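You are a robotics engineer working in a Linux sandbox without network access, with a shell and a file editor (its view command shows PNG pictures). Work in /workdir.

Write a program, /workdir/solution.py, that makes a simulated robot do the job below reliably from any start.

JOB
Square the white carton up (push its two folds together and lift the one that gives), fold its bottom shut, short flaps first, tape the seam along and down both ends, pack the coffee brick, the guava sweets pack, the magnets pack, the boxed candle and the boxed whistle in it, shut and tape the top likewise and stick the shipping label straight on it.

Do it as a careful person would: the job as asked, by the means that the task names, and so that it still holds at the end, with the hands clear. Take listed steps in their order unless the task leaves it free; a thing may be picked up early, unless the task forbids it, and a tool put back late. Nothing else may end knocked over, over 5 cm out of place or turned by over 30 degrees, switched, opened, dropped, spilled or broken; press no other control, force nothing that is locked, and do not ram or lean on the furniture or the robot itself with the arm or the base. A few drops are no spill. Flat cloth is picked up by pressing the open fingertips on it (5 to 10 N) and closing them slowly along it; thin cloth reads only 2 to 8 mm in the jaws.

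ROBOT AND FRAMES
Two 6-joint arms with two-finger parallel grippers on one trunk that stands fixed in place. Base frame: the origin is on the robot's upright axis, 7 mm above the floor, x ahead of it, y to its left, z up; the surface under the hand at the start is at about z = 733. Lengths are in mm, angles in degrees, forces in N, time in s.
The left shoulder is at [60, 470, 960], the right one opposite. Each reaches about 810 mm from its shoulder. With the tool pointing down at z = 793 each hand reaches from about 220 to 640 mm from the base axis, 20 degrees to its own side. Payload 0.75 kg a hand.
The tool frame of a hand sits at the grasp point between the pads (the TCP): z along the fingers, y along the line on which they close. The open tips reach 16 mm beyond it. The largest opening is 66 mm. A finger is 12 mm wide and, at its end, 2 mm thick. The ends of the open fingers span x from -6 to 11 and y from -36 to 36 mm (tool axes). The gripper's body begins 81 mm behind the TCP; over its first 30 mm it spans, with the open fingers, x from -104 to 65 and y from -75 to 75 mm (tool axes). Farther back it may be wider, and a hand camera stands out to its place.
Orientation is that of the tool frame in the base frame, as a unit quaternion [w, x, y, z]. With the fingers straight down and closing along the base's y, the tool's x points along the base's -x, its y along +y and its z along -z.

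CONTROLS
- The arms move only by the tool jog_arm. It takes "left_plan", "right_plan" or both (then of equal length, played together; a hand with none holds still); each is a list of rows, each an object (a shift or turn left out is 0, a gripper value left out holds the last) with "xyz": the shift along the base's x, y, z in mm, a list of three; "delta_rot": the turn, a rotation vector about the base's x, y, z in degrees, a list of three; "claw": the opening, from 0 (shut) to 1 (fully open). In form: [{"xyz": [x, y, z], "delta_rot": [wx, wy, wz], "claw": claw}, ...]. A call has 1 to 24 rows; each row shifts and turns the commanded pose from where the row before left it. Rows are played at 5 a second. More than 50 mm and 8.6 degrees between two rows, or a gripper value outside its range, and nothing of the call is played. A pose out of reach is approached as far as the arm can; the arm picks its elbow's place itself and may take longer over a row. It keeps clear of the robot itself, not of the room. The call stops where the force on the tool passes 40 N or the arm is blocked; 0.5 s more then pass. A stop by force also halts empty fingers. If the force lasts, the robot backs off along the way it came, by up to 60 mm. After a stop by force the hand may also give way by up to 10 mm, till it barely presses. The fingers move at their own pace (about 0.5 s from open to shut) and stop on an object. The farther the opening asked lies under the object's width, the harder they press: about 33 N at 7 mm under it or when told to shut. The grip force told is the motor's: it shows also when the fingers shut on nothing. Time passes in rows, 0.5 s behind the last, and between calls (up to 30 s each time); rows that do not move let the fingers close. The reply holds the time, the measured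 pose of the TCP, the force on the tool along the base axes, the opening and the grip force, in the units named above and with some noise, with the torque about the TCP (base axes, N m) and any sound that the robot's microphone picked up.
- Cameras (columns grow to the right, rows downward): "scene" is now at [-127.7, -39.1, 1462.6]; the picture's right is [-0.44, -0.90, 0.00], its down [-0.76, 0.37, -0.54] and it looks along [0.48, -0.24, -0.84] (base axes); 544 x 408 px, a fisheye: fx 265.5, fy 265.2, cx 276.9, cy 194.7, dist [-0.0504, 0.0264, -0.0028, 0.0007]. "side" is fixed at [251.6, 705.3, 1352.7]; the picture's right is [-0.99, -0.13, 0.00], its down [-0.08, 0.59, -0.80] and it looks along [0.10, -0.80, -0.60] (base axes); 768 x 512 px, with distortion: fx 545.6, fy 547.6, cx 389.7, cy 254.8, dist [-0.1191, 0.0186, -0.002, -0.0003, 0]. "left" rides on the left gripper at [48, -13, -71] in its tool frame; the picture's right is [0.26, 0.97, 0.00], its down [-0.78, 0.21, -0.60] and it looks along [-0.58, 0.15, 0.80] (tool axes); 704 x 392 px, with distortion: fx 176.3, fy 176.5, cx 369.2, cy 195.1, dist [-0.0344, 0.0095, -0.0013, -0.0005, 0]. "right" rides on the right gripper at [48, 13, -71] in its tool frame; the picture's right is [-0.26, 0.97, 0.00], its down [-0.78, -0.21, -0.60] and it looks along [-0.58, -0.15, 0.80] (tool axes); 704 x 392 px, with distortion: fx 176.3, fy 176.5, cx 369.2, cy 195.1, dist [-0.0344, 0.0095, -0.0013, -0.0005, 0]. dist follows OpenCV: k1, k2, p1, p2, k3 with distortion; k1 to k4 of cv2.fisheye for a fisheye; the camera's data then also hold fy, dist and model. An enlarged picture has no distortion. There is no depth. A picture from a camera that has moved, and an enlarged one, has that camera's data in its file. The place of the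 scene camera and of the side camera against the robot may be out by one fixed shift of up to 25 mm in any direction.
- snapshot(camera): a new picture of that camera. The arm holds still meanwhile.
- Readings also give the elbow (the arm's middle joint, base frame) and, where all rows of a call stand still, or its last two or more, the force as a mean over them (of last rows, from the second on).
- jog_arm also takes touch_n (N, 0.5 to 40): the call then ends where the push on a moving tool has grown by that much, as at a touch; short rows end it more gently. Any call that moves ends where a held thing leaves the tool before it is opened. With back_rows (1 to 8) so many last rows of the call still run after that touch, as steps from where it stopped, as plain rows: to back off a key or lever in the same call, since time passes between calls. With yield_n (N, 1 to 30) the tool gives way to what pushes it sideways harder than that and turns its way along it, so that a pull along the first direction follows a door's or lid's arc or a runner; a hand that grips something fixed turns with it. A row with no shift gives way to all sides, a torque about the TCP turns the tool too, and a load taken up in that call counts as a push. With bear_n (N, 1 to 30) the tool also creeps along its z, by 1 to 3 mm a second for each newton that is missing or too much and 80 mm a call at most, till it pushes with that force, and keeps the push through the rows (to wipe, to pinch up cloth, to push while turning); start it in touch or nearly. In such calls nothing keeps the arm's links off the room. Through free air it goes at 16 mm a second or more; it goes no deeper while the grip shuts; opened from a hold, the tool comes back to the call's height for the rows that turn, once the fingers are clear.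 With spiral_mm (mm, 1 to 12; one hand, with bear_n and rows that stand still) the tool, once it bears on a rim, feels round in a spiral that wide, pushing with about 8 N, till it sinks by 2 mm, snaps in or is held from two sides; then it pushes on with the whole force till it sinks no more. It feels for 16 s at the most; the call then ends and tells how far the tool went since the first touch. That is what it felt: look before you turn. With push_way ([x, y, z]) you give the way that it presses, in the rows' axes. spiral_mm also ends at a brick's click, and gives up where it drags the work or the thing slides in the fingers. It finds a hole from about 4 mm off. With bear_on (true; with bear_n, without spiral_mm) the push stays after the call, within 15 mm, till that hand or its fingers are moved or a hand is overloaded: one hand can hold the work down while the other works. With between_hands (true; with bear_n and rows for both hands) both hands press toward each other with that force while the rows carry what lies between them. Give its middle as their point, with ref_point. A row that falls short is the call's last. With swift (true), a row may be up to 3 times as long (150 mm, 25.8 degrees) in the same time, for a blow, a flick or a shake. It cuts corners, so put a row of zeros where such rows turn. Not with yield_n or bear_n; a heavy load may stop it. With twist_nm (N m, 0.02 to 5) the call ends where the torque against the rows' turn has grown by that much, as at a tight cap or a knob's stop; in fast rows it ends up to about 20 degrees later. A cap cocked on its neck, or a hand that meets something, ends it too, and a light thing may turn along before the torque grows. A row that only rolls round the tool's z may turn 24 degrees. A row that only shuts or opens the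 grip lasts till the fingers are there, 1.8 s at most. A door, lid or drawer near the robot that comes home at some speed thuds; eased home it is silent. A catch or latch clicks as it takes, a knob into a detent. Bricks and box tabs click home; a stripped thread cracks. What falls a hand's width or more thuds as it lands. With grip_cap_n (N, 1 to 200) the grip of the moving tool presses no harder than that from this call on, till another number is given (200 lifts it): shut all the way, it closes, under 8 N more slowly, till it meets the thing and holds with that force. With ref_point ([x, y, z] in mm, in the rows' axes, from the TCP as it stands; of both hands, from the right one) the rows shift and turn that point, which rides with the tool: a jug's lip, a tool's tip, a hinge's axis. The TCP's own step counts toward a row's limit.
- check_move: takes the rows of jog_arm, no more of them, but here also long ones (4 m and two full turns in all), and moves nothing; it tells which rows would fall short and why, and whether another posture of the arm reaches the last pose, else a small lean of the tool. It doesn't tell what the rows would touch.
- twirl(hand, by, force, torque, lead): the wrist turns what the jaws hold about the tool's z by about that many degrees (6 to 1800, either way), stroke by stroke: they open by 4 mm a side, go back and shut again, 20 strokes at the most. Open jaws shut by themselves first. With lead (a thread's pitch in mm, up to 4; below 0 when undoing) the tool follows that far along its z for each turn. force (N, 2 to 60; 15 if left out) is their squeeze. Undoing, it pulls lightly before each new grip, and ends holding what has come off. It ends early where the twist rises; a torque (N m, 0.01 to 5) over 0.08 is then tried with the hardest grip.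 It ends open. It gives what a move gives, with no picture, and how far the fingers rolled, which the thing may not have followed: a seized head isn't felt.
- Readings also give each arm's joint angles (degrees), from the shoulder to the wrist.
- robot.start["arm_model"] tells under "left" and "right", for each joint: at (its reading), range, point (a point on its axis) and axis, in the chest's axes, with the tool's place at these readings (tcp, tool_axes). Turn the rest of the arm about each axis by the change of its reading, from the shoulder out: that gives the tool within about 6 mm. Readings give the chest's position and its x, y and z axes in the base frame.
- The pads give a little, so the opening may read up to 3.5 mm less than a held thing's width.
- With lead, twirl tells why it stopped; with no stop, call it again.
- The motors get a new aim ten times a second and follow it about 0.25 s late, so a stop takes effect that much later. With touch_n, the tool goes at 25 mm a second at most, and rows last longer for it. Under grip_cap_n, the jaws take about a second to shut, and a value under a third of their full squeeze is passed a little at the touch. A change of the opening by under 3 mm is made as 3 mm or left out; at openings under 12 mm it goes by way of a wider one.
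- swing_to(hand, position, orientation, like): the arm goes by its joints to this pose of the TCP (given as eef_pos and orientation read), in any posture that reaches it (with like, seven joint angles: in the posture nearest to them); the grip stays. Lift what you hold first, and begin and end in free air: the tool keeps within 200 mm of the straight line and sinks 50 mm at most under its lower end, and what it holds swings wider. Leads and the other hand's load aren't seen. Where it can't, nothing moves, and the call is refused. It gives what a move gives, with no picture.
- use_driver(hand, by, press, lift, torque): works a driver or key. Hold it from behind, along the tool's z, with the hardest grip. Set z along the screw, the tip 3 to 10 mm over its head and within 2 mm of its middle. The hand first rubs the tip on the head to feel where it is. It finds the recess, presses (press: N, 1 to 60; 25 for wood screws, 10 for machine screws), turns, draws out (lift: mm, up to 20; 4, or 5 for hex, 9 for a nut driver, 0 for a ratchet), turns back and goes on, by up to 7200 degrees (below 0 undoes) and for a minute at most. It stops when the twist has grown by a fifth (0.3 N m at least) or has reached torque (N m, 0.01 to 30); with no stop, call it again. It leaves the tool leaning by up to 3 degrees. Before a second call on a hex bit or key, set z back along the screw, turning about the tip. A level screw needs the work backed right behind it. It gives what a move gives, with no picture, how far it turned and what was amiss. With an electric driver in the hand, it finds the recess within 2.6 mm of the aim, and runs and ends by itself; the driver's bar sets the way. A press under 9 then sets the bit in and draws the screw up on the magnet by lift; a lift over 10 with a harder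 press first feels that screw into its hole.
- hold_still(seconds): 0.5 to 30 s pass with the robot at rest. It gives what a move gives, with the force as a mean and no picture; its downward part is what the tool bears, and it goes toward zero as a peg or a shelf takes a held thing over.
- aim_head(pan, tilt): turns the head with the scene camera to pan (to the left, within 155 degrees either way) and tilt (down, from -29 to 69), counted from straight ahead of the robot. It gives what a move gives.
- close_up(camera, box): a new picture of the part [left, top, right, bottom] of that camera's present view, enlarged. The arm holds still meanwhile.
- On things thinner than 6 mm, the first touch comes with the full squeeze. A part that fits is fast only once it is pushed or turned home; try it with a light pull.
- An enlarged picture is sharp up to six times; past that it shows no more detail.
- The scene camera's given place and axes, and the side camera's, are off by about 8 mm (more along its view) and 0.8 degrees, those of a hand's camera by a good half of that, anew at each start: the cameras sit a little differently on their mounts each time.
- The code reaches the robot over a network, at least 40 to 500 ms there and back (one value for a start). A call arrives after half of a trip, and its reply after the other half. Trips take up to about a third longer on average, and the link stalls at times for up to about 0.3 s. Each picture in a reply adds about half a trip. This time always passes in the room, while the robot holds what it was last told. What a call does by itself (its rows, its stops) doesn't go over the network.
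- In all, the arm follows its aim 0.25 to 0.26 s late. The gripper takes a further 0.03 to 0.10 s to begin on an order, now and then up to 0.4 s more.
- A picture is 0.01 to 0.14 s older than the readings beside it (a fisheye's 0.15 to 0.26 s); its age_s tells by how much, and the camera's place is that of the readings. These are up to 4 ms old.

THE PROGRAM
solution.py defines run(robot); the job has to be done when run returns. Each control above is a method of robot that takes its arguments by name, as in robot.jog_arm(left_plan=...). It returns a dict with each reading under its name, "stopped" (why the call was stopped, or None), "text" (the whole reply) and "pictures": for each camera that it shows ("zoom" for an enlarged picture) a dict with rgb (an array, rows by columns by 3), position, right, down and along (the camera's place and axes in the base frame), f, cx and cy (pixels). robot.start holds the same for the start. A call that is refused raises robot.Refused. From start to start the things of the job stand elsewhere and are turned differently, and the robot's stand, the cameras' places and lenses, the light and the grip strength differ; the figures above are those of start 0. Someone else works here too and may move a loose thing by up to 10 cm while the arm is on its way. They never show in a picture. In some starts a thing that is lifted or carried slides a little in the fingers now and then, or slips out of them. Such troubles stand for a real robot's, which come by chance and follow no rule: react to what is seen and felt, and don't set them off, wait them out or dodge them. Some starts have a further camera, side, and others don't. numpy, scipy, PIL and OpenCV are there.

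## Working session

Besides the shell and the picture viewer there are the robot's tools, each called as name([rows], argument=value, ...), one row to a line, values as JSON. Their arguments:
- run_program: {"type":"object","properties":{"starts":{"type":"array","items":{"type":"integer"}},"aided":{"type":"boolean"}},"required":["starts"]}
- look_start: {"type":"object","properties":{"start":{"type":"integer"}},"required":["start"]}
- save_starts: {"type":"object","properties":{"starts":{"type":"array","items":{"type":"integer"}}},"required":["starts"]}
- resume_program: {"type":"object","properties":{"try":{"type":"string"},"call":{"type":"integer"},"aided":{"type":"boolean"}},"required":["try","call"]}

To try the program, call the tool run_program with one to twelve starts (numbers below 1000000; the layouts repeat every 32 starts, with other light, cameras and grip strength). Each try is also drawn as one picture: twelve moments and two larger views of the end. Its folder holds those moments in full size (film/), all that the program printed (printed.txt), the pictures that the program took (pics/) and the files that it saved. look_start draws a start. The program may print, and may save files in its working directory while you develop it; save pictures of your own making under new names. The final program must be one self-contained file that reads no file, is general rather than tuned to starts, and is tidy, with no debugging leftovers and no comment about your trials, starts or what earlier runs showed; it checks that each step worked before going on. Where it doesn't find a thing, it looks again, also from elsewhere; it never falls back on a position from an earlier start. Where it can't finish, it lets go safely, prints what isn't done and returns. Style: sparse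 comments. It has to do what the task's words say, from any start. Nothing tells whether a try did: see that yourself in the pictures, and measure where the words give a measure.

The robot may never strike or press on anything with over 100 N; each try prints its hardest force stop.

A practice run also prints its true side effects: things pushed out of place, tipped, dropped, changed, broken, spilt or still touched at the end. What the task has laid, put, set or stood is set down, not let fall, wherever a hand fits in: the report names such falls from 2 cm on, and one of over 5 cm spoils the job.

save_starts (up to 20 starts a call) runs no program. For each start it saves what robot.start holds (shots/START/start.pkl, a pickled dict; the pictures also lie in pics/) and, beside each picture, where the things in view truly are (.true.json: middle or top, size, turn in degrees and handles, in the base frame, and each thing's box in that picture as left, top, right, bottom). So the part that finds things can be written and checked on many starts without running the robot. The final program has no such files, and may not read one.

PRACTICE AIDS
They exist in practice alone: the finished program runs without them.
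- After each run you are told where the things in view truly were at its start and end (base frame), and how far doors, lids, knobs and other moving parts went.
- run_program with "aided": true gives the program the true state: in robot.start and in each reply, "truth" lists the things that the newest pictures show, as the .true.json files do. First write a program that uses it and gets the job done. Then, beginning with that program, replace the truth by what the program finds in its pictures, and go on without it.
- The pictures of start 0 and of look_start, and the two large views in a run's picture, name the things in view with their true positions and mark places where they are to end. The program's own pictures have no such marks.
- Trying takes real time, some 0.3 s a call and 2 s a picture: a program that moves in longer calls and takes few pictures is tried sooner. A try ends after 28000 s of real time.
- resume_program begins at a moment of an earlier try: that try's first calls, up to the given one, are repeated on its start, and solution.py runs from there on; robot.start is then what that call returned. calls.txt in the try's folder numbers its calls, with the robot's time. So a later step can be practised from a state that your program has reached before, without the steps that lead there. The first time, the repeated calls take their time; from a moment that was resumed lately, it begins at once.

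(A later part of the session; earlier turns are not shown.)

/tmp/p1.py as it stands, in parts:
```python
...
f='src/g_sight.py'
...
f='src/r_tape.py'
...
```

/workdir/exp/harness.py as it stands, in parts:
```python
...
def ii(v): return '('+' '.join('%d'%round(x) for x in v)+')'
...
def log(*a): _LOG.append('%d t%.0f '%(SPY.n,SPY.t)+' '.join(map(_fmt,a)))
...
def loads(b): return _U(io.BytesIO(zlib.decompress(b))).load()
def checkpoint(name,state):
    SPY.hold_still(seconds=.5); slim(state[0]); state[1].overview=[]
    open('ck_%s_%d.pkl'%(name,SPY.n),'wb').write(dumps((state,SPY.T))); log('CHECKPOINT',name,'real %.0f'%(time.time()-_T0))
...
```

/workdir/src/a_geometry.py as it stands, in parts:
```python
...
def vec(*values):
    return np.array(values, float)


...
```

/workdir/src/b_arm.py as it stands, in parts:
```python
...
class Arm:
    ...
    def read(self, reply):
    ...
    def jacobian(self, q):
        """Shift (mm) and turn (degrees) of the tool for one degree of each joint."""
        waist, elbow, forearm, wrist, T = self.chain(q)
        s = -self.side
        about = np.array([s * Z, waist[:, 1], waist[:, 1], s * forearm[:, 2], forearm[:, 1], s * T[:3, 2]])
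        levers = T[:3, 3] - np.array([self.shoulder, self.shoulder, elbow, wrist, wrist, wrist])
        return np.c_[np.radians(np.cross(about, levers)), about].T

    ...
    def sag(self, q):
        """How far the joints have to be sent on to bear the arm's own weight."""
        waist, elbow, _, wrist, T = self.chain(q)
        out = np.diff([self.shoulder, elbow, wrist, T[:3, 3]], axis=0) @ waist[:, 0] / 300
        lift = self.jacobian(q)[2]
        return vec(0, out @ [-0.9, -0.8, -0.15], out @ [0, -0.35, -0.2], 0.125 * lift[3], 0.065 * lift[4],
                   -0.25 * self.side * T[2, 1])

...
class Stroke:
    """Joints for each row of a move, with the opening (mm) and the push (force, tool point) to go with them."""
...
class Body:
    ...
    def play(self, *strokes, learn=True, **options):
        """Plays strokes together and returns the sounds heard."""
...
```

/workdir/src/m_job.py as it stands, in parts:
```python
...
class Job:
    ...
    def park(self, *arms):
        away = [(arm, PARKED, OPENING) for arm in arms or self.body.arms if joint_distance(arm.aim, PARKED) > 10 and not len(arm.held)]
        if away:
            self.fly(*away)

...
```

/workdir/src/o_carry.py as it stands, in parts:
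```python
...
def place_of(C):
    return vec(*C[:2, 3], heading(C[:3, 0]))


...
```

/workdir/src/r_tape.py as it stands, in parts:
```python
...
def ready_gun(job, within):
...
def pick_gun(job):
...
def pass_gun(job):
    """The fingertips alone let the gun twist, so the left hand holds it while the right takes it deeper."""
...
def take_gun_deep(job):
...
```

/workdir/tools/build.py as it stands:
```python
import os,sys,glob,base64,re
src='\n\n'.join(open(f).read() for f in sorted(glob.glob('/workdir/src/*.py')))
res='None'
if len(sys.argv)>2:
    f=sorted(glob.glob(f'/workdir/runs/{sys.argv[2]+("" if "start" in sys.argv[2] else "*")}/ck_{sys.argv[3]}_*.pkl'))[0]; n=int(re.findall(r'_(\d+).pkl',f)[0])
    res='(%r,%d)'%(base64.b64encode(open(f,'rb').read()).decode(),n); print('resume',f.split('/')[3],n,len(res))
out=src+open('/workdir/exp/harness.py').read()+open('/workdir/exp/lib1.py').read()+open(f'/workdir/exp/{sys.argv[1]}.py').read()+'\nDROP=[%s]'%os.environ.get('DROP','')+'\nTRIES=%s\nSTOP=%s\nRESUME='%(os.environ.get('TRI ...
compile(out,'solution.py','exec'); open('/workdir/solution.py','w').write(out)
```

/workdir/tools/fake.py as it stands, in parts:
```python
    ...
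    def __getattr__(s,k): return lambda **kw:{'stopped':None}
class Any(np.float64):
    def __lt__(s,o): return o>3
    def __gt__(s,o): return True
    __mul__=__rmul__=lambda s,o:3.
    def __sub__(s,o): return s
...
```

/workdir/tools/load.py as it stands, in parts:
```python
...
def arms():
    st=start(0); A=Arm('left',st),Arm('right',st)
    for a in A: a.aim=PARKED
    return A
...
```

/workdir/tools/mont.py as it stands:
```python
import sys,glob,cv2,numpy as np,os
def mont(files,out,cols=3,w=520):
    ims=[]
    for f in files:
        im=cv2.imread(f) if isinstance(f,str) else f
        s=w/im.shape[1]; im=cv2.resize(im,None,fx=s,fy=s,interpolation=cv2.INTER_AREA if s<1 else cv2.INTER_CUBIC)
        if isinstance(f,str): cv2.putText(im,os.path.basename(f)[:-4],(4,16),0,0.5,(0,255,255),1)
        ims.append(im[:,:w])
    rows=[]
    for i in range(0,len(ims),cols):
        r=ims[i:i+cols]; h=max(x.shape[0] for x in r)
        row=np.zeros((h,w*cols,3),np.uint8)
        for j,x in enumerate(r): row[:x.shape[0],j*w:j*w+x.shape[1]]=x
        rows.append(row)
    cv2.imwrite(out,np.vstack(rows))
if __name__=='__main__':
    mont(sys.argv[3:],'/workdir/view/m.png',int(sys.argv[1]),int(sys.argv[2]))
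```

```bash
cd /workdir && cat src/b_arm.py; python3 - <<'EOF'
import pickle,numpy as np
for n,k,r,kw in pickle.load(open('/workdir/runs/115_start106/trace.pkl','rb')):
    if 308<=n<=317 and 'right_joint angles' in r: print(n,r['time_s'],r['right_eef_pos'],r['right_joint angles'],r['right_force'],r['right_elbow'],len(kw.get('right_plan',[])),kw.get('bear_n'), r['text'][:0])
EOF
```

```text
# ---------------------------------------------------------------- arms

ELBOW = vec(59.55, 0, 300)
UPPER_ARM, FOREARM, HAND = norm(ELBOW), 300.0, 199.7
REACH = 594.0
JOINT_MIN = vec(-170, -100, 28, -171, -101, -171)
JOINT_MAX = vec(170, 69, 174, 171, 122, 171)
DEAD_BAND = vec(0.16, 0.97, 0.42, 0.12, 0.2, 0.15)
STIFFNESS = vec(2.5, 4.5, 4.0, 1.2, 1.5, 0.4)  # N m per degree
TIP = 16.0
OPENING = 66.0


class Arm:
    """Kinematics of one arm. Poses and joints are true ones; the motors read them `error` short."""

    held = np.zeros((0, 4))
    opening = OPENING
    strain = rested = 0
    bends = (1, -1)

    def __init__(self, name, reply):
        self.name = name
        self.side = 1 if name == "left" else -1
        self.shoulder = vec(60, 470 * self.side, 960)
        self.error = np.zeros(6)
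        self.mount = np.zeros(6)
        self.lean = np.zeros(6)
        self.load = None
        self.read(reply)
        self.command = self.forward(self.q + self.sag(self.q))
        self.aim = self.q

    def read(self, reply):
        w, x, y, z = reply[self.name + "_orientation"]
        self.read_pose = pose(reply[self.name + "_eef_pos"], Rotation.from_quat([x, y, z, w]).as_matrix())
        q = np.delete(reply[self.name + "_joint angles"], 2)
        J = self.jacobian(q)[:3]
        miss = self.read_pose[:3, 3] - self.forward(q)[:3, 3]
        self.read_q = q + J.T @ np.linalg.solve(J @ J.T + np.eye(3), miss)
        self.width = reply[self.name + "_gripper_width"]
        self.force = np.array(reply[self.name + "_force"])

    @property
    def q(self):
        return self.read_q + self.error

    @property
    def pose(self):
        return self.forward(self.q)

    @property
    def target(self):
        return self.forward(self.aim)

    def chain(self, q):
        s, q = -self.side, np.transpose(q)
        waist = rz(s * q[0])
        elbow = self.shoulder + waist @ ry(q[1]) @ ELBOW
        forearm = waist @ ry(q[1] + q[2]) @ rz(s * q[3])
        wrist = elbow + FOREARM * forearm[..., 2]
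        T = np.zeros(q.shape[1:] + (4, 4)) + np.eye(4)
        T[..., :3, :3] = forearm @ ry(q[4]) @ rz(s * q[5])
        T[..., :3, 3] = wrist + HAND * T[..., :3, 2]
        return waist, elbow, forearm, wrist, T

    def forward(self, q):
        return self.chain(q)[4]

    def jacobian(self, q):
        """Shift (mm) and turn (degrees) of the tool for one degree of each joint."""
        waist, elbow, forearm, wrist, T = self.chain(q)
        s = -self.side
        about = np.array([s * Z, waist[:, 1], waist[:, 1], s * forearm[:, 2], forearm[:, 1], s * T[:3, 2]])
        levers = T[:3, 3] - np.array([self.shoulder, self.shoulder, elbow, wrist, wrist, wrist])
        return np.c_[np.radians(np.cross(about, levers)), about].T

    def joints(self, poses, bend):
        """Joints for poses with the wrist bent one way, or None if one is out of reach."""
        s, T = -self.side, np.array(poses)
        w = T[:, :3, 3] - HAND * T[:, :3, 2] - self.shoulder
        d = norm(w, axis=1)
        if d.max() > REACH:
            return None
        slope = acos(w[:, 2] / d)
        lift = acos((UPPER_ARM**2 + d * d - FOREARM**2) / (2 * UPPER_ARM * d))
        drop = acos((FOREARM**2 + d * d - UPPER_ARM**2) / (2 * FOREARM * d))
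        shoulder = slope - lift - atan2(ELBOW[0], ELBOW[2])
        M = np.moveaxis(ry(-slope - drop) @ rz(-heading(w.T)) @ T[:, :3, :3], 0, 2)
        q = np.stack([s * heading(w.T), shoulder, slope + drop - shoulder, s * atan2(bend * M[1, 2], bend * M[0, 2]),
                      bend * acos(M[2, 2]), s * atan2(bend * M[2, 1], -bend * M[2, 0])], 1)
        return q if self.allows(q) else None

    def allows(self, q):
        return np.all((q - self.error > JOINT_MIN) & (q - self.error < JOINT_MAX))

    def postures(self, T):
        """A hand that holds something keeps the bend of its wrist."""
        bends = [np.sign(self.aim[4])] if len(self.held) else self.bends
        return [q[0] for q in (self.joints([T], bend) for bend in bends) if q is not None]

    def track(self, poses, q=None):
        """Joints along a path of poses, or None where the arm cannot follow it."""
        q = self.aim if q is None else q
        path = self.joints(poses, np.sign(q[4]))
        if path is None or np.abs(np.diff(path, axis=0, prepend=[q])).max() > 40 or np.abs(path[:, 4]).min() < 6:
            return None
        return path

    def sag(self, q):
        """How far the joints have to be sent on to bear the arm's own weight."""
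        waist, elbow, _, wrist, T = self.chain(q)
        out = np.diff([self.shoulder, elbow, wrist, T[:3, 3]], axis=0) @ waist[:, 0] / 300
        lift = self.jacobian(q)[2]
        return vec(0, out @ [-0.9, -0.8, -0.15], out @ [0, -0.35, -0.2], 0.125 * lift[3], 0.065 * lift[4],
                   -0.25 * self.side * T[2, 1])

    def give(self, q, force, point=(0, 0, 0)):
        """How far the joints yield to a force that acts at a point of the tool."""
        lever = self.forward(q)[:3, :3] @ point
        J = self.jacobian(q)
        return (np.degrees(J[:3]).T @ force + J[3:].T @ np.cross(lever, force)) / 1000 / STIFFNESS

    def order(self, q, push):
        """The pose to command so that the joints come to q in spite of friction, load and push."""
        strain = np.zeros(6)
        if self.load is not None:
            strain += self.give(q, self.load[0] * Z, self.load[1])
        if push is not None:
            strain += self.give(q, push[:3], push[3:])
        self.lean = np.clip(self.lean + (q + strain - self.aim - self.strain) / (0.1 if push is None else 0.2), -1, 1)
        self.aim, self.strain = q, strain
        return self.forward(q - self.error + self.sag(q) + strain + DEAD_BAND * self.lean)

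    def learn(self, gain=0.7):
        """A miss in free air tells that the commanded pose is not quite where it is taken to be, or that a joint sticks."""
        miss = gain * (self.q - self.aim)
        stuck = np.abs(self.q - self.rested) < 0.3 * np.abs(miss)
        lean = np.clip(self.lean - stuck * miss / DEAD_BAND, -1, 1)
        self.command = nudged(self.command, offset(self.target, self.forward(self.aim + miss + DEAD_BAND * (lean - self.lean))))
        self.lean, self.rested = lean, self.q


class Stroke:
    """Joints for each row of a move, with the opening (mm) and the push (force, tool point) to go with them."""

    def __init__(self, arm, joints, width=None, push=None):
        if joints is None:
            raise Failed(f"the {arm.name} arm does not reach")
        self.arm, self.joints = arm, list(joints)
        self.widths = None if width is None else np.broadcast_to(width, len(self.joints))
        self.pushes = None if push is None else np.broadcast_to(push, (len(self.joints), 6))

    def order(self, i):
        i = min(i, len(self.joints) - 1)
        T = self.arm.order(self.joints[i], None if self.pushes is None else self.pushes[i])
        return T, None if self.widths is None else self.widths[i]


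def stroke(arm, poses, width=None, push=None):
    return Stroke(arm, arm.track(poses), width, push)


def pushing(force, point=(0, 0, TIP)):
    return np.r_[force, point]


class Body:
    """The robot with its two arms and its cameras."""

    def __init__(self, robot):
        self.robot = robot
        self.left, self.right = self.arms = Arm("left", robot.start), Arm("right", robot.start)
        self.head_error, self.balance = np.zeros(6), {}
        self.views = {name: Picture(data) for name, data in robot.start["pictures"].items()}
        self.on_tool = {arm.name: inv(arm.read_pose) @ self.views[arm.name].pose for arm in self.arms}

    def other(self, arm):
        return self.right if arm is self.left else self.left

    def call(self, control, **arguments):
        reply = getattr(self.robot, control)(**arguments)
        if "left_eef_pos" in reply:
            for arm in self.arms:
                arm.read(reply)
        return reply

    def move(self, control, arms, **arguments):
        try:
            reply = self.call(control, **arguments)
            trouble = reply["stopped"] or "out of reach" * ("out of reach" in reply["text"])
        except self.robot.Refused as refusal:
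            trouble = f"refused: {refusal}"
        if trouble:
            for arm in arms:
                arm.command, arm.aim = arm.read_pose, arm.q
            raise Failed(f"a move was {trouble}")
        return reply

    def play(self, *strokes, learn=True, **options):
        """Plays strokes together and returns the sounds heard."""
        orders, heard = [], ""
        last = [s.arm.command for s in strokes]
        for i in range(max(len(s.joints) for s in strokes)):
            goals = [s.order(i) for s in strokes]
            steps = [offset(A, B) for A, (B, _) in zip(last, goals)]
            n = int(max(max(norm(d[:3]) / 48, norm(d[3:]) / 8.4) for d in steps)) + 1
            orders += [[(nudged(A, d * (k + 1) / n), w) for A, d, (_, w) in zip(last, steps, goals)] for k in range(n)]
            last = [B for B, _ in goals]
        orders.append(orders[-1])
        for first in range(0, len(orders), 24):
            plans = {s.arm.name + "_plan": [self.row(s.arm, *both[k]) for both in orders[first:first + 24]]
                     for k, s in enumerate(strokes)}
            reply = self.move("jog_arm", [s.arm for s in strokes], **plans, **options)
            heard += "".join(line for line in reply["text"].splitlines() if line.startswith("heard"))
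        for s in strokes:
            if learn and s.pushes is None:
                s.arm.learn()
        return heard

    @staticmethod
    def row(arm, T, width):
        d = offset(arm.command, T)
        arm.command = T
        row = {"xyz": d[:3].tolist(), "delta_rot": d[3:].tolist()}
        if width is not None:
            arm.opening = width
            row["claw"] = float(np.clip(width / OPENING, 0, 1))
        return row

    def swing(self, arm, q):
        """Takes the wrist through its straight position, which rows cannot do."""
        T = arm.command = arm.order(q, None)
        x, y, z, w = Rotation.from_matrix(T[:3, :3]).as_quat()
        self.move("swing_to", [arm], hand=arm.name, position=T[:3, 3].tolist(), orientation=[w, x, y, z],
                  like=np.insert(q - arm.error, 2, 0).tolist())

    def settle(self, *arms, within=1.5, tries=4):
        for _ in range(tries):
            off = [a for a in arms if norm(offset(a.pose, a.target) * [1, 1, 1, 2, 2, 2]) > within]
            if not off:
                break
            self.play(*[Stroke(a, [a.aim]) for a in off])

    def touch_down(self, *arms):
        """Lowers hands that are just over something until they rest on it."""
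        def resistance(arm):
            return vec(arm.force[2], (arm.pose - arm.target)[2, 3])

        limits = {a: resistance(a) + [7, 3.5] for a in arms}
        for _ in range(9):
            moving = [a for a in arms if np.all(resistance(a) < limits[a])]
            if not moving:
                break
            self.lines(*[(a, shifted(a.target, -2 * Z)) for a in moving], learn=False)

    def line(self, arm, *poses, step=25.0, turn=5.0, width=None, push=None, **options):
        return self.play(stroke(arm, through([arm.target, *poses], step, turn), width, push), **options)

    def lines(self, *goals, step=25.0, **options):
        return self.play(*[stroke(arm, between(arm.target, T, step)) for arm, T in goals], **options)

    def grip(self, arm, width, **options):
        arm.opening = width
        rows = [{"claw": float(np.clip(width / OPENING, 0, 1))}] * 3
        self.call("jog_arm", **{arm.name + "_plan": rows}, **options)

    def placed(self, camera, picture):
        """Puts a picture's camera where it truly is."""
        if camera == "scene":
            picture.pose = nudged(picture.read_pose, self.head_error)
        else:
            arm = getattr(self, camera)
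            picture.read_q = arm.read_q
            picture.pose = arm.pose @ nudged(self.on_tool[camera], arm.mount)
        return picture

    def snapshot(self, camera):
        self.views[camera] = Picture(self.call("snapshot", camera=camera)["pictures"][camera])
        return self.placed(camera, self.views[camera].copy())

    def close_up(self, camera, points):
        """An enlarged picture that holds these points."""
        view = self.placed(camera, self.views[camera].copy())
        size = vec(*view.rgb.shape[1::-1])
        uv = np.clip(view.project(points), 0, size)
        half = np.maximum(np.ptp(uv, axis=0) / 2, size / 12)
        middle = np.clip((uv.min(0) + uv.max(0)) / 2, half, size - half)
        box = [int(v) for v in np.r_[middle - half, middle + half]]
        return self.placed(camera, Picture(self.call("close_up", camera=camera, box=box)["pictures"]["zoom"]))Traceback (most recent call last):
  File "<stdin>", line 3, in <module>
KeyError: 'text'
```

```bash
cd /workdir && cat > tools/jt.py <<'EOF'
# jt.py run a b side: joints per call
import pickle,sys,numpy as np
s=sys.argv[4]; f=lambda v:' '.join('%.0f'%x for x in v)
for n,k,r,kw in pickle.load(open(f'/workdir/runs/{sys.argv[1]}/trace.pkl','rb')):
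    if int(sys.argv[2])<=n<=int(sys.argv[3]) and s+'_joint angles' in r: print(n,'%.1f'%r['time_s'],f(r[s+'_eef_pos']),'| q',f(np.delete(r[s+'_joint angles'],2)),'| F',f(r[s+'_force']),'| w',r[s+'_gripper_width'],len(kw.get(s+'_plan',[])))
EOF
python3 tools/jt.py 115_start106 308 350 right;  python3 tools/jt.py 115_start106 311 313 left; ls runs/115_start106/film runs/115_start106/pics | head -40 | tr '\n' ' '; ls runs/115_start106/pics | wc -l
```

```text
308 587.9 358 -12 1144 | q 76 14 90 88 -61 -86 | F -0 -7 5 | w 10.9 24
309 590.2 342 34 1139 | q 79 22 78 91 -64 -99 | F -1 -8 3 | w 10.9 8
310 595.8 310 143 1101 | q 84 48 41 97 -69 -135 | F 0 -6 -4 | w 10.9 24
311 597.9 305 158 1069 | q 85 54 36 96 -70 -139 | F -2 -12 -4 | w 10.9 7
312 599.9 309 152 1021 | q 84 55 43 95 -70 -135 | F 0 26 -8 | w 11.8 6
313 602.0 311 150 1016 | q 84 55 44 94 -69 -135 | F 0 23 -9 | w 12.4 7
314 603.7 310 150 1004 | q 84 55 46 95 -69 -132 | F -2 -6 -3 | w 11.9 7
315 605.5 310 150 1004 | q 84 55 46 95 -69 -132 | F -2 -7 -4 | w 11.8 0
316 607.0 310 150 1004 | q 84 55 46 95 -69 -132 | F -2 -8 -5 | w 11.6 0
317 609.2 310 150 1004 | q 84 55 46 95 -69 -132 | F 0 -8 -4 | w 11.0 0
319 614.9 310 150 1004 | q 84 55 46 95 -69 -132 | F -1 -8 -4 | w 10.9 0
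349 673.0 225 160 1061 | q 92 54 35 99 -78 -147 | F 0 5 -2 | w 10.8 24
350 674.7 226 160 1061 | q 92 54 35 99 -77 -147 | F 0 4 -2 | w 10.8 0
311 597.9 367 14 957 | q 38 33 80 63 68 -64 | F -2 2 21 | w 0.0 0
312 599.9 367 14 957 | q 38 33 80 63 68 -64 | F -2 2 19 | w 0.0 0
313 602.0 367 14 957 | q 38 33 80 63 68 -64 | F -2 1 20 | w 0.0 0
runs/115_start106/film: 00_0s.png 01_22s.png 02_68s.png 03_94s.png 04_127s.png 05_178s.png 06_220s.png 07_308s.png 08_388s.png 09_482s.png 10_688s.png 11_732s.png  runs/115_start106/pics: 000_left.json 000_left.png 000_right.json 000_right.png 000_scene.json 000_scene.png 000_side.json 000_side.png 005_scene.json 005_scene.png 006_zoom.json 006_zoom.png 007_zoom.json 007_zoom.png 008_zoom.json 008_zoom.png 012_left.json 012_left.png 013_right.json 013_right.png 017_left.json 017_left.png 018_right.json 018_right.png 022_left.json 356
```

```bash
cd /workdir && python3 - <<'EOF'
import pickle,numpy as np
np.set_printoptions(precision=1,suppress=True,linewidth=200)
for n,k,r,kw in pickle.load(open('/workdir/runs/115_start106/trace.pkl','rb')):
    if 310<=n<=314: print(n,np.array([x['xyz']+x['delta_rot'] for x in kw['right_plan']]).sum(0),np.abs([x['xyz']+x['delta_rot'] for x in kw['right_plan']]).max(0), r['right_wrist_torque'],r['right_elbow'],{k:v for k,v in r.items() if 'stop' in k})
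EOF
python3 - <<'EOF'
import glob,pickle,re,numpy as np
for d in sorted(glob.glob('/workdir/runs/11[05]*')):
    tr={n:r for n,k,r,kw in pickle.load(open(d+'/trace.pkl','rb'))}; o=[]
    for l in open(d+'/log.txt'):
        m=re.search(r'aim \(136 -5 -18\) read \((.*?)\)',l)
        if m: r=tr[int(l.split()[0])-1]; o.append('%s q%s z%.0f'%(m[1],np.int32(np.delete(r['right_joint angles'],2)[:3]),r['right_eef_pos'][2]))
    print(d[-3:],*o,sep=' | ')
EOF
```

```text
310 [-32.4 106.8 -23.8 -23.6  -7.8   3.3] [ 3.6  9.8 38.3  2.4  1.8  0.3] [0.43, -0.03, -0.09] [87.0, -208.8, 1116.0] {'stopped': None}
311 [ -4.1  13.1 -29.5  -5.3  -1.6   0.3] [0.7 2.2 4.9 0.9 0.3 0.1] [0.43, -0.13, 0.19] [86.3, -193.2, 1087.9] {'stopped': None}
312 [ 12.5 -14.8   1.8  -1.1  -0.7  -1.6] [11.2 13.3 15.5  0.7  0.8  1.4] [0.88, 0.15, -0.3] [87.1, -191.9, 1084.8] {'stopped': None}
313 [ 1.  -2.6 -1.5 -0.1 -0.  -0. ] [0.3 2.5 9.6 0.7 0.1 0.1] [0.87, -0.03, -0.18] [87.8, -191.9, 1084.9] {'stopped': None}
314 [ 1.  -2.7 -1.3 -0.1 -0.  -0. ] [ 0.2  2.8 10.9  0.8  0.1  0.1] [0.54, -0.18, -0.06] [87.8, -191.9, 1084.9] {'stopped': 'stopped in row 5 (right hand): the arm was blocked; the commanded pose is now the measured one', 'stops so far': 1, 'stopped in row 5 (right hand)': 'the arm was blocked; the commanded pose is now the measured one'}
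t90 | 132 -4 -24 q[86 46 55] z1077 | 130 -3 -21 q[87 50 64] z1003 | 130 -3 -20 q[87 49 66] z994
t91 | 134 -3 -28 q[81 49 46] z1077
t92 | 132 1 -33 q[82 50 46] z1067 | 132 -1 -23 q[82 53 57] z986
t93 | 134 -6 -22 q[82 47 50] z1081 | 131 -2 -21 q[83 54 53] z984
t94 | 136 -5 -28 q[81 50 45] z1078 | 134 3 -22 q[82 56 50] z992
t95 | 132 -6 -23 q[79 50 45] z1081 | 130 0 -21 q[80 56 51] z988
t96 | 134 -5 -22 q[84 46 51] z1101
t97 | 132 -3 -28 q[81 43 58] z1084 | 133 -2 -21 q[81 50 61] z994
t98 | 133 -4 -25 q[79 49 46] z1088
t99 | 130 -1 -30 q[88 53 40] z1072 | 131 -1 -20 q[87 57 48] z991
100 | 133 -3 -28 q[88 53 37] z1094 | 131 -3 -23 q[87 57 48] z1008
101 | 134 -4 -25 q[84 53 39] z1091 | 133 -5 -22 q[84 55 53] z1005
102 | 133 -4 -23 q[86 48 50] z1079 | 133 -5 -18 q[87 51 60] z994
103 | 135 -5 -27 q[88 51 41] z1090
104 | 134 -6 -28 q[79 49 45] z1074 | 134 -3 -22 q[80 52 57] z991
106 | 129 1 -48 q[84 54 35] z1069
113 | 134 -4 -22 q[83 52 37] z1094 | 133 -4 -24 q[84 53 54] z1008
119 | 136 -3 -28 q[87 50 45] z1088 | 131 -6 -20 q[86 58 47] z993 | 133 -3 -23 q[86 56 49] z1000
123 | 133 -6 -24 q[80 49 46] z1081 | 133 -2 -22 q[80 56 48] z997
137 | 133 -6 -23 q[83 46 50] z1093
```

```bash
cd /workdir && python3 tools/jt.py 115_start106 351 420 right | awk '$NF>0'; python3 - <<'EOF'
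import pickle,numpy as np
np.set_printoptions(precision=0,suppress=True,linewidth=200)
for n,k,r,kw in pickle.load(open('/workdir/runs/115_start106/trace.pkl','rb')):
    if n>=340 and 'right_plan' in kw: print(n,np.cumsum([x.get('xyz',[0]*3) for x in kw['right_plan']],0)[[min(i,len(kw['right_plan'])-1) for i in (2,5,8,12)]].tolist().__repr__()[:0],*np.cumsum([x.get('xyz',[0]*3) for x in kw['right_plan']],0)[2:14:3],(r['stopped'] or '')[:40])
EOF
python3 tools/mont.py 2 760 runs/115_start106/film/10_688s.png runs/115_start106/film/11_732s.png
```

```text
386 703.6 433 84 1199 | q 72 56 15 91 -67 -122 | F 2 6 -7 | w 10.8 24
396 712.8 438 74 1217 | q 71 57 11 90 -66 -122 | F -0 4 -11 | w 10.8 24
406 721.7 444 77 1211 | q 71 55 17 88 -65 -117 | F 0 -1 -4 | w 10.8 24
416 730.5 454 53 1246 | q 69 54 14 85 -65 -119 | F -1 -3 -3 | w 10.7 24
349  [-37.  -3.  84.] [-89. -13. 139.] [-88. -22. 164.] [-45. -40. 202.] stopped in row 8 (right hand): the arm w
386  [ 49. -22.  87.] [115. -57. 151.] [ 172. -106.  215.] [ 197. -133.  242.] stopped in row 13 (right hand): the arm 
396  [ 12. -32.  64.] [ 31. -59.  97.] [ 46. -84. 127.] [  57. -109.  154.] 
406  [ 10. -33.  62.] [ 28. -59.  95.] [ 42. -85. 124.] [  52. -109.  150.] stopped in row 3 (right hand): the arm w
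416  [ 11. -42.  64.] [ 25. -76.  99.] [  30. -103.  131.] [  29. -124.  159.] 
```

View /workdir/view/m.png

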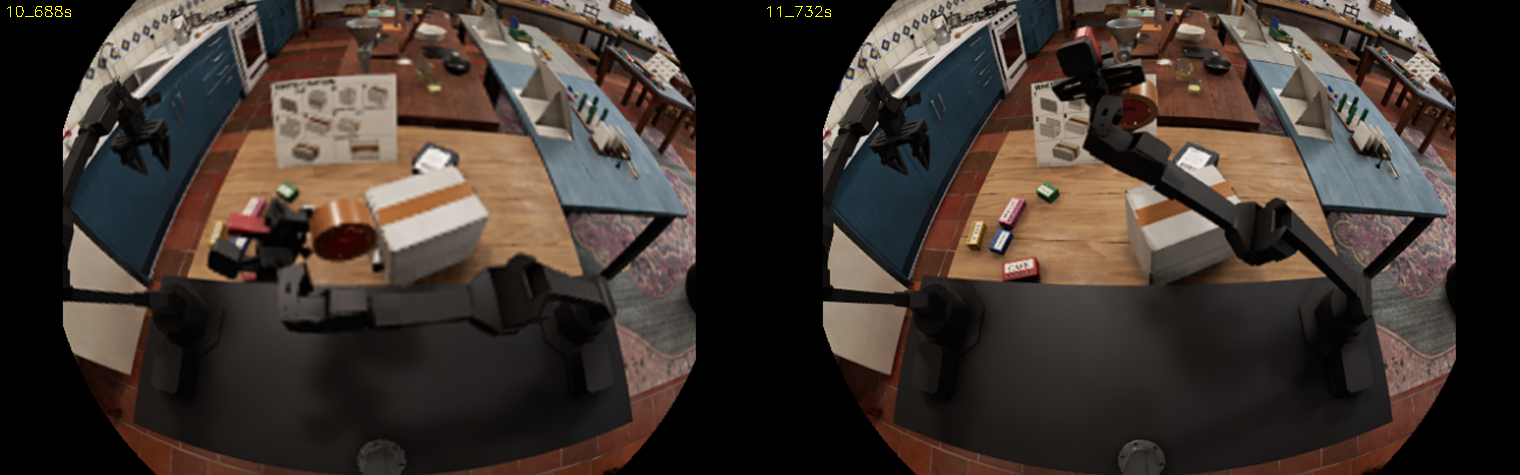

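```bash
cd /workdir && cat > tools/tau.py <<'EOF'
# shoulder: own weight G and motor torque beyond it, largest totals per run
exec(open('/workdir/tools/load.py').read())
L,R=arms()
for d in sorted(sum((glob.glob(f'/workdir/runs/{p}*') for p in sys.argv[1:]),[])):
    rows=[]
    for n,k,r,kw in pickle.load(open(d+'/trace.pkl','rb')):
        if 'right_plan' in kw and not r['stopped']:
            q=np.delete(r['right_joint angles'],2); J=R.jacobian(q)
            tau=(np.degrees(J[:3]).T@r['right_force']/1000+J[3:].T@r['right_wrist_torque'])[1]
            gun=4*R.jacobian(q)[2,1]*-.0573*(9<r['right_gripper_width']<14)
            rows.append((n,-R.sag(q)[1]*4.5,tau,gun))
    a=np.array(rows); top=a[np.argsort(-a[:,1]-a[:,2])[:4]]
    m=(a[:,3]==0)&(a[:,1]>3); mu=np.percentile(a[m,2]/(a[m,1]+3.3),85)
    print(d[-3:],'mu %.2f'%mu,*['%d:%.1f+%.1f=%.1f'%(n,g,t,g+t) for n,g,t,_ in top])
EOF
python3 tools/tau.py 115 110; python3 - <<'EOF'
exec(open('/workdir/tools/load.py').read())
for f in sorted(glob.glob('/workdir/runs/115*/ck_fold1*')):
    class S: T={}; fresh=set(); n=0; t=0
    SPY=S(); st,_=loads(open(f,'rb').read()); job=st[-1] if isinstance(st,tuple) else st
    job=[x for x in st if isinstance(x,Job)][0]
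    print(f[23:26],ii(job.places['work']),ii(place_of(job.carton)),end='; ')
EOF
```

```text
t90 mu 0.18 620:6.2+4.8=11.1 494:5.7+5.0=10.8 511:6.0+4.8=10.8 602:5.7+5.0=10.7
t91 mu 0.15 235:6.0+5.4=11.3 234:6.0+5.1=11.1 236:6.0+5.1=11.1 296:6.1+4.8=10.8
t92 mu 0.16 302:6.0+5.3=11.2 628:5.9+5.0=10.9 363:7.2+3.6=10.8 647:6.4+4.4=10.8
t93 mu 0.19 159:5.9+5.3=11.2 494:6.4+4.6=11.0 160:5.9+5.0=10.9 218:6.8+4.0=10.8
t94 mu 0.18 558:6.0+6.1=12.1 327:6.9+4.6=11.5 560:6.0+5.0=11.0 268:6.0+5.0=11.0
t95 mu 0.19 519:6.4+4.9=11.4 276:7.3+4.0=11.3 504:5.9+5.2=11.2 216:6.0+5.1=11.1
t96 mu 0.16 294:6.8+4.8=11.6 238:6.0+5.0=11.0 258:6.4+4.3=10.7 293:7.2+3.3=10.5
t97 mu 0.18 197:5.6+5.3=10.9 256:6.5+4.3=10.9 194:5.6+5.2=10.8 195:5.6+5.0=10.7
t98 mu 0.16 226:6.0+5.4=11.4 227:6.0+5.2=11.2 291:7.2+3.5=10.8 246:6.4+4.3=10.7
t99 mu 0.17 290:6.3+5.4=11.7 622:6.9+4.7=11.6 603:6.3+5.2=11.5 607:6.2+5.2=11.4
100 mu 0.19 164:6.4+5.5=11.9 165:6.4+5.4=11.8 519:6.3+5.4=11.7 223:7.4+4.1=11.6
101 mu 0.19 220:7.0+5.2=12.2 475:6.2+5.8=12.0 154:6.2+5.1=11.4 529:6.9+4.4=11.3
102 mu 0.16 601:5.8+6.0=11.9 313:5.9+5.2=11.1 316:5.9+5.0=10.9 599:5.8+5.1=10.9
103 mu 0.17 203:6.3+5.8=12.2 201:6.4+5.4=11.8 204:6.3+5.2=11.5 259:7.4+3.7=11.0
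104 mu 0.18 656:5.9+5.7=11.6 326:6.0+5.4=11.4 328:6.0+5.3=11.2 658:5.9+5.3=11.2
106 mu 0.17 396:7.3+7.8=15.1 313:7.5+6.3=13.8 312:7.5+5.9=13.3 255:6.3+5.6=11.9
113 mu 0.18 344:7.4+4.6=12.0 285:6.0+5.7=11.7 616:5.9+5.3=11.3 615:5.9+5.3=11.2
119 mu 0.18 195:6.2+5.4=11.5 194:6.2+5.2=11.4 665:6.1+5.1=11.2 528:6.1+5.1=11.1
123 mu 0.15 300:6.0+5.4=11.4 320:6.4+5.0=11.4 301:6.0+5.2=11.2 674:7.3+3.9=11.2
137 mu 0.17 203:6.0+5.1=11.1 311:6.6+4.4=11.0 294:5.9+4.8=10.7 415:6.0+4.7=10.6
100 (325 -110 112) (327 -106 111); 101 (365 -120 111) (367 -117 110); 102 (315 -150 107) (320 -144 106); 103 (315 -110 112) (319 -106 112); 104 (365 -140 108) (372 -138 108); 106 (315 -110 112) (329 -107 111); 113 (335 -140 108) (343 -136 106); 119 (335 -120 111) (338 -114 112); 123 (365 -140 108) (368 -136 107); 137 (365 -140 108) (367 -134 107); 
```

```bash
cd /workdir && cat exp/e2.py exp/full.py; sed -n 1,49p exp/harness.py | cut -c1-220; sed -n 59,100p exp/harness.py | cut -c1-220
```

```text
def main(robot,st):
    b,job,k=st
    tape_seam(job)
CK='survey room square stand fold1 tape1 flip pack fold2 tape2 label tidy'.split()
def main(robot,st):
    if st is None:
        b=Body(robot); job=TJob(b,calibrate(b)); k=-1
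    else: b,job,k=st
    for k in range(k+1,STOP):
        try: attempt(job,list(STEPS.values())[k],TRIES)
        except Failed: give_up(job); raise
        if not k: gauge(job); log('plan',job.places)
        checkpoint(CK[k],(b,job,k))


# ================= development harness
import pickle, io, base64, zlib, time, traceback, json
np.set_printoptions(precision=1,suppress=True,linewidth=220)
_LOG=[]; _PICS=[]; _TRACE=[]
def ii(v): return '('+' '.join('%d'%round(x) for x in v)+')'
def _fmt(a):
    if isinstance(a,(float,np.floating)): return '%.2f'%a
    return str(a)
def log(*a): _LOG.append('%d t%.0f '%(SPY.n,SPY.t)+' '.join(map(_fmt,a)))
def gauged(t,G):
    t=dict(t)
    for k in('centre','pivot','handles'):
        if k in t: t[k]=apply(G,t[k]).round(1).tolist()
    if 'yaw' in t: t['yaw']=round(float(t['yaw']+heading(G[:3,0])),1)
    return t
def gauge(job):
    A=np.array([job.things[n][0][:3,3] for n in THINGS]+[job.label[:3,3],apply(job.gun,29*Z)]); B=np.array([SPY.T[n]['centre'] for n in [*THINGS,'shipping label','red tape gun']])
    a,b=A-A.mean(0),B-B.mean(0); M=rz(atan2(np.cross(b,a)[:,2].sum(),(a*b)[:,:2].sum())); G=pose(A.mean(0)-M@B.mean(0),M)
    SPY.T={k:gauged(t,G) for k,t in SPY.T.items()}; SPY.T['gauge']={'T':G}; log('gauge',G[:3,3],heading(M[:,0]),'worst',np.abs(apply(G,B)-A).max())
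class Spy:
    def __init__(s,robot,n=0):
        s._r=robot; s.start=robot.start; s.Refused=robot.Refused; s.n=n; s.T={'right wall':{'now':2}}; s.fresh=set(); s.t=robot.start.get('time_s',0); s.note(robot.start)
    def note(s,r):
        if r.get('truth'): s.fresh={t['name'].replace('white carton ','') for t in r['truth']}
        for t in r.get('truth') or []: s.T[t['name'].replace('white carton ','')]=gauged(t,s.T.get('gauge',{}).get('T',np.eye(4)))
    def __getattr__(s,k):
        if k.startswith('__'): raise AttributeError(k)
        def f(**kw):
            r=getattr(s._r,k)(**kw); s.n+=1; s.note(r); s.t=r.get('time_s',s.t); s.last=r
            _TRACE.append((s.n,k,{a:b for a,b in r.items() if a not in('pictures','text')},kw))
            if k not in('snapshot','close_up'):
                x=[l for l in r['text'].split('\n') if not l.startswith(('left_','right_','chest','head','time','left joints','right joints','stops so far'))]
                if x: log('TEXT',x)
            return r
        return f
class _P(pickle.Pickler):
    def persistent_id(s,o):
        if isinstance(o,Spy): return '@spy'
        if isinstance(o,(type,type(ii))) and globals().get(o.__name__) is o and o.__module__==__name__: return o.__name__
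class _U(pickle.Unpickler):
    def persistent_load(s,n): return SPY if n=='@spy' else globals()[n]
def dumps(o):
    f=io.BytesIO(); _P(f).dump(o); return zlib.compress(f.getvalue(),3)
def loads(b): return _U(io.BytesIO(zlib.decompress(b))).load()
def checkpoint(name,state):
    SPY.hold_still(seconds=.5); slim(state[0]); state[1].overview=[]
    open('ck_%s_%d.pkl'%(name,SPY.n),'wb').write(dumps((state,SPY.T))); log('CHECKPOINT',name,'real %.0f'%(time.time()-_T0))
def angles():
    n=['right wall']+[a+' '+b+' flap' for b in('bottom','top') for a in('left','right','front','back')]
    v=['%d'%round(SPY.T[k]['now'])+('' if k in SPY.fresh else '?') if k in SPY.T else '-' for k in n]
    c=SPY.T.get('white carton',{})
    v[0]=next(('%.0f'%(SPY.T[k]['now'] if k!='back wall' else 180-SPY.T[k]['now']) for k in('right wall','left wall','back wall') if k in SPY.fresh),v[0])
    return 'W%s B[%s] T[%s] at %s y%s t%s%s'%(v[0],' '.join(v[1:5]),' '.join(v[5:]),c.get('centre'),c.get('yaw'),c.get('tilt'),'' if 'white carton' in SPY.fresh else '?')
def run(robot):
    global SPY,_T0
    _T0=time.time(); SPY=Spy(robot,RESUME[1] if RESUME else 0); state=None
    if RESUME:
        state,T=loads(base64.b64decode(RESUME[0])); SPY.T={**T,**SPY.T}
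    try: main(SPY,state)
    except Exception as e: log('GAVE UP',repr(e)[:150],where(e)); print(repr(e)[:80])
    log('END real %.0f'%(time.time()-_T0))
    open('log.txt','w').write('\n'.join(_LOG)+'\n'); pickle.dump(_TRACE,open('trace.pkl','wb'))
def where(e): return '>'.join(x.name+':'+str(x.lineno) for x in traceback.extract_tb(e.__traceback__)[1:] if x.name not in('check','play','<genexpr>','f','seek'))
def err(a): return offset(a.target,a.pose)
def slim(b):
    for v in b.views.values(): v.rgb=np.zeros_like(v.rgb); v.data=dict(v.data,rgb=v.rgb)
def tframe():
    """carton frame from truth: x=left, y=back, z=top"""
    T={k:SPY.T[k] for k in (SPY.fresh if sum('wall' in k or 'flap' in k for k in SPY.fresh)>3 else SPY.T)}; A,B=[],[]
    w=next((T[k]['now'] if k!='back wall' else 180-T[k]['now'] for k in('right wall','left wall','back wall') if k in T),SPY.T['right wall']['now'])
    mid={'left':vec(122,0,0),'right':vec(-122,0,0),'back':vec(-85*cos(w),1.7+85*sin(w),0),'front':vec(85*cos(w),-1.7-85*sin(w),0)}
    for n,m in mid.items():
        k=n+' wall' if n!='front' else 'white carton'; h=46.6 if n in('left','right') else 50.6
        if 'centre' in T.get(k,()): A.append(m); B.append(T[k]['centre'])
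        for e,s in(('top',1),('bottom',-1)):
            if f'{n} {e} flap' in T: A.append(m+s*h*Z); B.append(T[f'{n} {e} flap']['pivot'])
    A,B=np.array(A),np.array(B); Rm=Rotation.align_vectors(B-B.mean(0),A-A.mean(0))[0].as_matrix()
    return pose(B.mean(0)-Rm@A.mean(0),Rm)
def report(b,t):
    C=tframe(); log(t,angles().split(' at')[0],ii(C[:3,3]),'h%.0f z%s'%(heading(C[:3,0]),ii(np.degrees(np.arcsin(C[2,:3])))),'e',ii(err(b.left)[:3]),ii(err(b.right)[:3]),'F',ii(b.left.force),ii(b.right.force))
def kframe():
    C=tframe(); h=heading(C[:3,0]); return pose(C[:3,3],rz(135+wrap(h-135,180)))
def worst(arm,joints,B,w):
    if not B: return ''
    g=np.stack([gaps(*arm_spheres(arm,joints,w),[x]) for x in B],1); i=np.unravel_index(g.argmin(),g.shape)
    return 'gap %.0f at %d/%d box%s sph%d'%(g.min(),i[0],len(joints),ii(B[i[1]][1]),i[2]) if g.min()<10 else ''
```

```bash
cd /workdir && cat > exp/e6.py <<'EOF'
def main(robot,st):
    b,job,k=st; R=b.right
    if not R.load:
        ready_gun(job,70); pick_gun(job); pass_gun(job); take_gun_deep(job); job.park()
        checkpoint('deep',st)
    def go(tag,q,n=8):
        t=SPY.t; s=''
        try: b.play(Stroke(R,np.linspace(R.aim,vec(*q)+R.error,n+1)[1:]),learn=False)
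        except Failed as e: s=str(e)[10:70]
        J=R.jacobian(R.read_q); tau=(np.degrees(J[:3]).T@R.force/1000+J[3:].T@SPY.last['right_wrist_torque'])[1]
        log('X',tag,q[1:5],R.read_q[1:5],'G %.1f+%.1f'%(-4.5*R.sag(R.read_q)[1],tau),'%.1fs'%(SPY.t-t),s)
    go('start',(55,25,60,95,-69,-135),20)
    for a,c in (46,56),(50,48),(53,42),(55,44),(58,36):
        go('in',(55,a-12,c+12,95,-69,-135),12); go('down',(55,a,c,95,-69,-135),12)
        go('up',(55,a-4,c+7,95,-69,-135),3); go('up',(55,a-10,c+7,95,-69,-135),8)
        if R.read_q[1]>a-6:
            q=np.round(R.read_q); go('bend',(55,q[1],q[2],95,-100,-135),8); go('up',(55,q[1]-10,q[2]+10,95,-100,-135),20); go('up',(55,q[1]-20,q[2]+15,95,-100,-135),20)
EOF
python3 tools/build.py e6 115_start106 fold1
```

```text
resume 115_start106 239 29904
```

resume_program(try="115_start106", call=239, aided=true)

```text
start 106: the program ran to its end; ended at 629 s after 69 calls; force stops 0; side effects: order gun is still touched; picture: runs/116_start106/film.png
truly, at the start (base frame, mm): white carton middle [303.0, 73.0, 746.0], turned -64.0 degrees; coffee brick middle [242.0, 323.0, 762.0], turned -76.0 degrees; white carton inside top [263.0, 54.0, 832.0], turned -64.0 degrees; guava sweets pack middle [359.0, 272.0, 759.0], turned -9.0 degrees; magnets pack middle [571.0, 12.0, 756.0], turned 57.0 degrees; boxed candle middle [523.0, 150.0, 763.0], turned -161.0 degrees; boxed whistle middle [524.0, 295.0, 761.0], turned 56.0 degrees; shipping label middle [598.0, -163.0, 819.0], turned -122.0 degrees; white carton left top flap middle [368.0, 144.0, 753.0], turned to 0.0 degrees (shut 90.0, open 0.0); white carton front top flap middle [387.0, 114.0, 746.0], turned to 0.0 degrees (shut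 90.0, open 0.0); white carton left wall middle [288.0, 105.0, 753.0], turned to 2.0 degrees (shut 90.0, open 0.0); red tape gun middle [501.0, -344.0, 773.0], turned 3.0 degrees; leaflet middle [761.0, 158.0, 877.0], turned -88.0 degrees; white carton left bottom flap middle [207.0, 65.0, 753.0], turned to 0.0 degrees (shut 90.0, open 0.0)
truly, at the end (base frame, mm): white carton middle [176.0, -109.0, 880.0], turned -90.0 degrees; coffee brick middle [242.0, 323.0, 762.0], turned -76.0 degrees; white carton inside top [263.0, -109.0, 925.0], turned -90.0 degrees; guava sweets pack middle [447.0, 400.0, 759.0], turned -15.0 degrees; magnets pack middle [341.0, 414.0, 756.0], turned 165.0 degrees; boxed candle middle [358.0, 503.0, 763.0], turned -180.0 degrees; boxed whistle middle [524.0, 295.0, 761.0], turned 56.0 degrees; shipping label middle [598.0, -163.0, 819.0], turned -122.0 degrees; red tape gun middle [425.0, -154.0, 1118.0], turned -129.0 degrees; white carton back bottom flap middle [318.0, -111.0, 960.0], turned to 47.1 degrees (shut 90.0, open 0.0); white carton back wall middle [350.0, -111.0, 880.0], turned to 90.5 degrees (shut 90.0, open 0.0); white carton right bottom flap middle [263.0, -189.0, 929.0], turned to 87.4 degrees (shut 90.0, open 0.0); white carton left bottom flap middle [263.0, -31.0, 929.0], turned to 87.3 degrees (shut 90.0, open 0.0); white carton front bottom flap middle [207.0, -109.0, 961.0], turned to 45.2 degrees (shut 90.0, open 0.0); label feeder middle [621.0, -177.0, 781.0], turned -122.0 degrees; white carton left wall middle [263.0, 12.0, 880.0], turned to 89.5 degrees (shut 90.0, open 0.0)
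truly, parts that move: white carton left top flap turns from 90 (shut) to 0 (open) degrees: 0 at the start, 0 to 0 on the way, -0 at the end; white carton front top flap turns from 90 (shut) to 0 (open) degrees: 0 at the start, 0 to 0.5 on the way, 0.2 at the end; white carton left wall turns from 90 (shut) to 0 (open) degrees: 2 at the start, 2 to 98.3 on the way, 89.5 at the end; white carton left bottom flap turns from 90 (shut) to 0 (open) degrees: 0 at the start, 0 to 96.9 on the way, 87.3 at the end; white carton right bottom flap turns from 90 (shut) to 0 (open) degrees: -0 at the start, -0 to 125.2 on the way, 87.4 at the end; white carton right wall turns from 90 (shut) to 0 (open) degrees: 2 at the start, 2 to 98.3 on the way, 89.5 at the end; white carton back bottom flap turns from 90 (shut) to 0 (open) degrees: 0 at the start, -1.4 to 90.3 on the way, 47.1 at the end; white carton back wall turns from 90 (shut) to 0 (open) degrees: 178 at the start, 81.7 to 178 on the way, 90.5 at the end
```

```bash
cd /workdir && ls runs | tail -1; grep " X " runs/116*/log.txt | cut -d' ' -f4- | sed 's/np.float64//g'; tail -2 runs/116*/log.txt
```

```text
116_start106
start (25, 60, 95, -69) [ 25.8  60.3  94.8 -69.1] G 6.2+4.3 9.1s 
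in (34, 68, 95, -69) [ 33.8  68.1  95.  -69.5] G 6.6+0.0 3.3s 
down (46, 56, 95, -69) [ 46.1  55.9  94.9 -69.6] G 7.1+1.1 3.4s 
up (42, 63, 95, -69) [ 43.5  62.3  95.1 -69.5] G 7.0+3.4 1.5s 
up (36, 63, 95, -69) [ 37.2  62.7  95.2 -69.5] G 6.8+3.8 2.6s 
in (38, 60, 95, -69) [ 38.6  59.3  95.  -69.5] G 6.9+1.1 3.3s 
down (50, 48, 95, -69) [ 50.6  46.6  95.2 -69.7] G 7.4+1.3 3.4s 
up (46, 55, 95, -69) [ 51.1  54.1  95.3 -69.7] G 7.3+7.6 1.5s 
up (40, 55, 95, -69) [ 51.2  58.5  95.4 -69.1] G 7.2+1.4 2.9s  stopped in row 9 (right hand): the arm was blocked; the com
bend ((51.0), (59.0), 95, -100) [  50.4   57.8   93.3 -100. ] G 7.0+3.1 2.6s 
up ((41.0), (69.0), 95, -100) [  40.7   67.1   93.2 -100.1] G 6.6+3.5 5.0s 
up ((31.0), (74.0), 95, -100) [  31.    71.5   93.1 -100.2] G 6.2+3.4 4.9s 
in (41, 54, 95, -69) [ 40.7  50.   94.8 -69.2] G 7.0+0.9 3.5s 
down (53, 42, 95, -69) [ 53.3  37.4  94.8 -69.1] G 7.5+1.4 3.3s 
up (49, 49, 95, -69) [ 54.1  46.4  94.9 -68.8] G 7.4+1.9 1.8s  stopped in row 4 (right hand): the arm was blocked; the com
up (43, 49, 95, -69) [ 54.1  45.6  94.9 -68.9] G 7.5+2.2 2.0s  stopped in row 7 (right hand): the arm was blocked; the com
bend ((54.0), (46.0), 95, -100) [  53.8   44.9   93.6 -100.1] G 7.2+3.4 2.5s 
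up ((44.0), (56.0), 95, -100) [  44.1   54.    93.5 -100.2] G 6.9+3.8 5.0s 
up ((34.0), (61.0), 95, -100) [  34.1   59.1   93.4 -100.2] G 6.5+3.0 4.9s 
in (43, 56, 95, -69) [ 41.9  53.7  94.8 -69.3] G 7.0+0.7 3.4s 
down (55, 44, 95, -69) [ 53.3  43.   94.7 -69. ] G 7.5+0.9 3.3s 
up (51, 51, 95, -69) [ 53.8  49.6  94.9 -69.1] G 7.4+7.3 1.6s 
up (45, 51, 95, -69) [ 53.9  49.8  95.  -68.9] G 7.4+1.7 1.4s  stopped in row 4 (right hand): the arm was blocked; the com
bend ((54.0), (50.0), 95, -100) [  53.8   50.    93.7 -100. ] G 7.2+3.0 2.5s 
up ((44.0), (60.0), 95, -100) [  43.5   59.    93.5 -100.1] G 6.8+3.5 5.0s 
up ((34.0), (65.0), 95, -100) [  34.    62.9   93.4 -100.2] G 6.4+3.3 4.9s 
in (46, 48, 95, -69) [ 45.4  45.6  94.4 -69.5] G 7.2+1.1 3.3s 
down (58, 36, 95, -69) [ 57.7  32.4  95.1 -69.2] G 7.6+1.5 3.4s 
up (54, 43, 95, -69) [ 58.9  41.2  95.3 -68.8] G 7.6+2.0 1.6s  stopped in row 4 (right hand): the arm was blocked; the com
up (48, 43, 95, -69) [ 58.8  39.4  95.1 -68.8] G 7.6+1.6 2.1s  stopped in row 7 (right hand): the arm was blocked; the com
bend ((59.0), (39.0), 95, -100) [  58.6   37.9   93.7 -100.1] G 7.4+2.6 2.6s 
up ((49.0), (49.0), 95, -100) [  49.2   46.7   93.5 -100.2] G 7.1+3.6 4.9s 
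up ((39.0), (54.0), 95, -100) [  39.8   51.    93.3 -100.2] G 6.7+3.4 5.0s 
308 t629 X up (np.float64(39.0), np.float64(54.0), 95, -100) [  39.8   51.    93.3 -100.2] G 6.7+3.4 5.0s 
308 t629 END real 269
```

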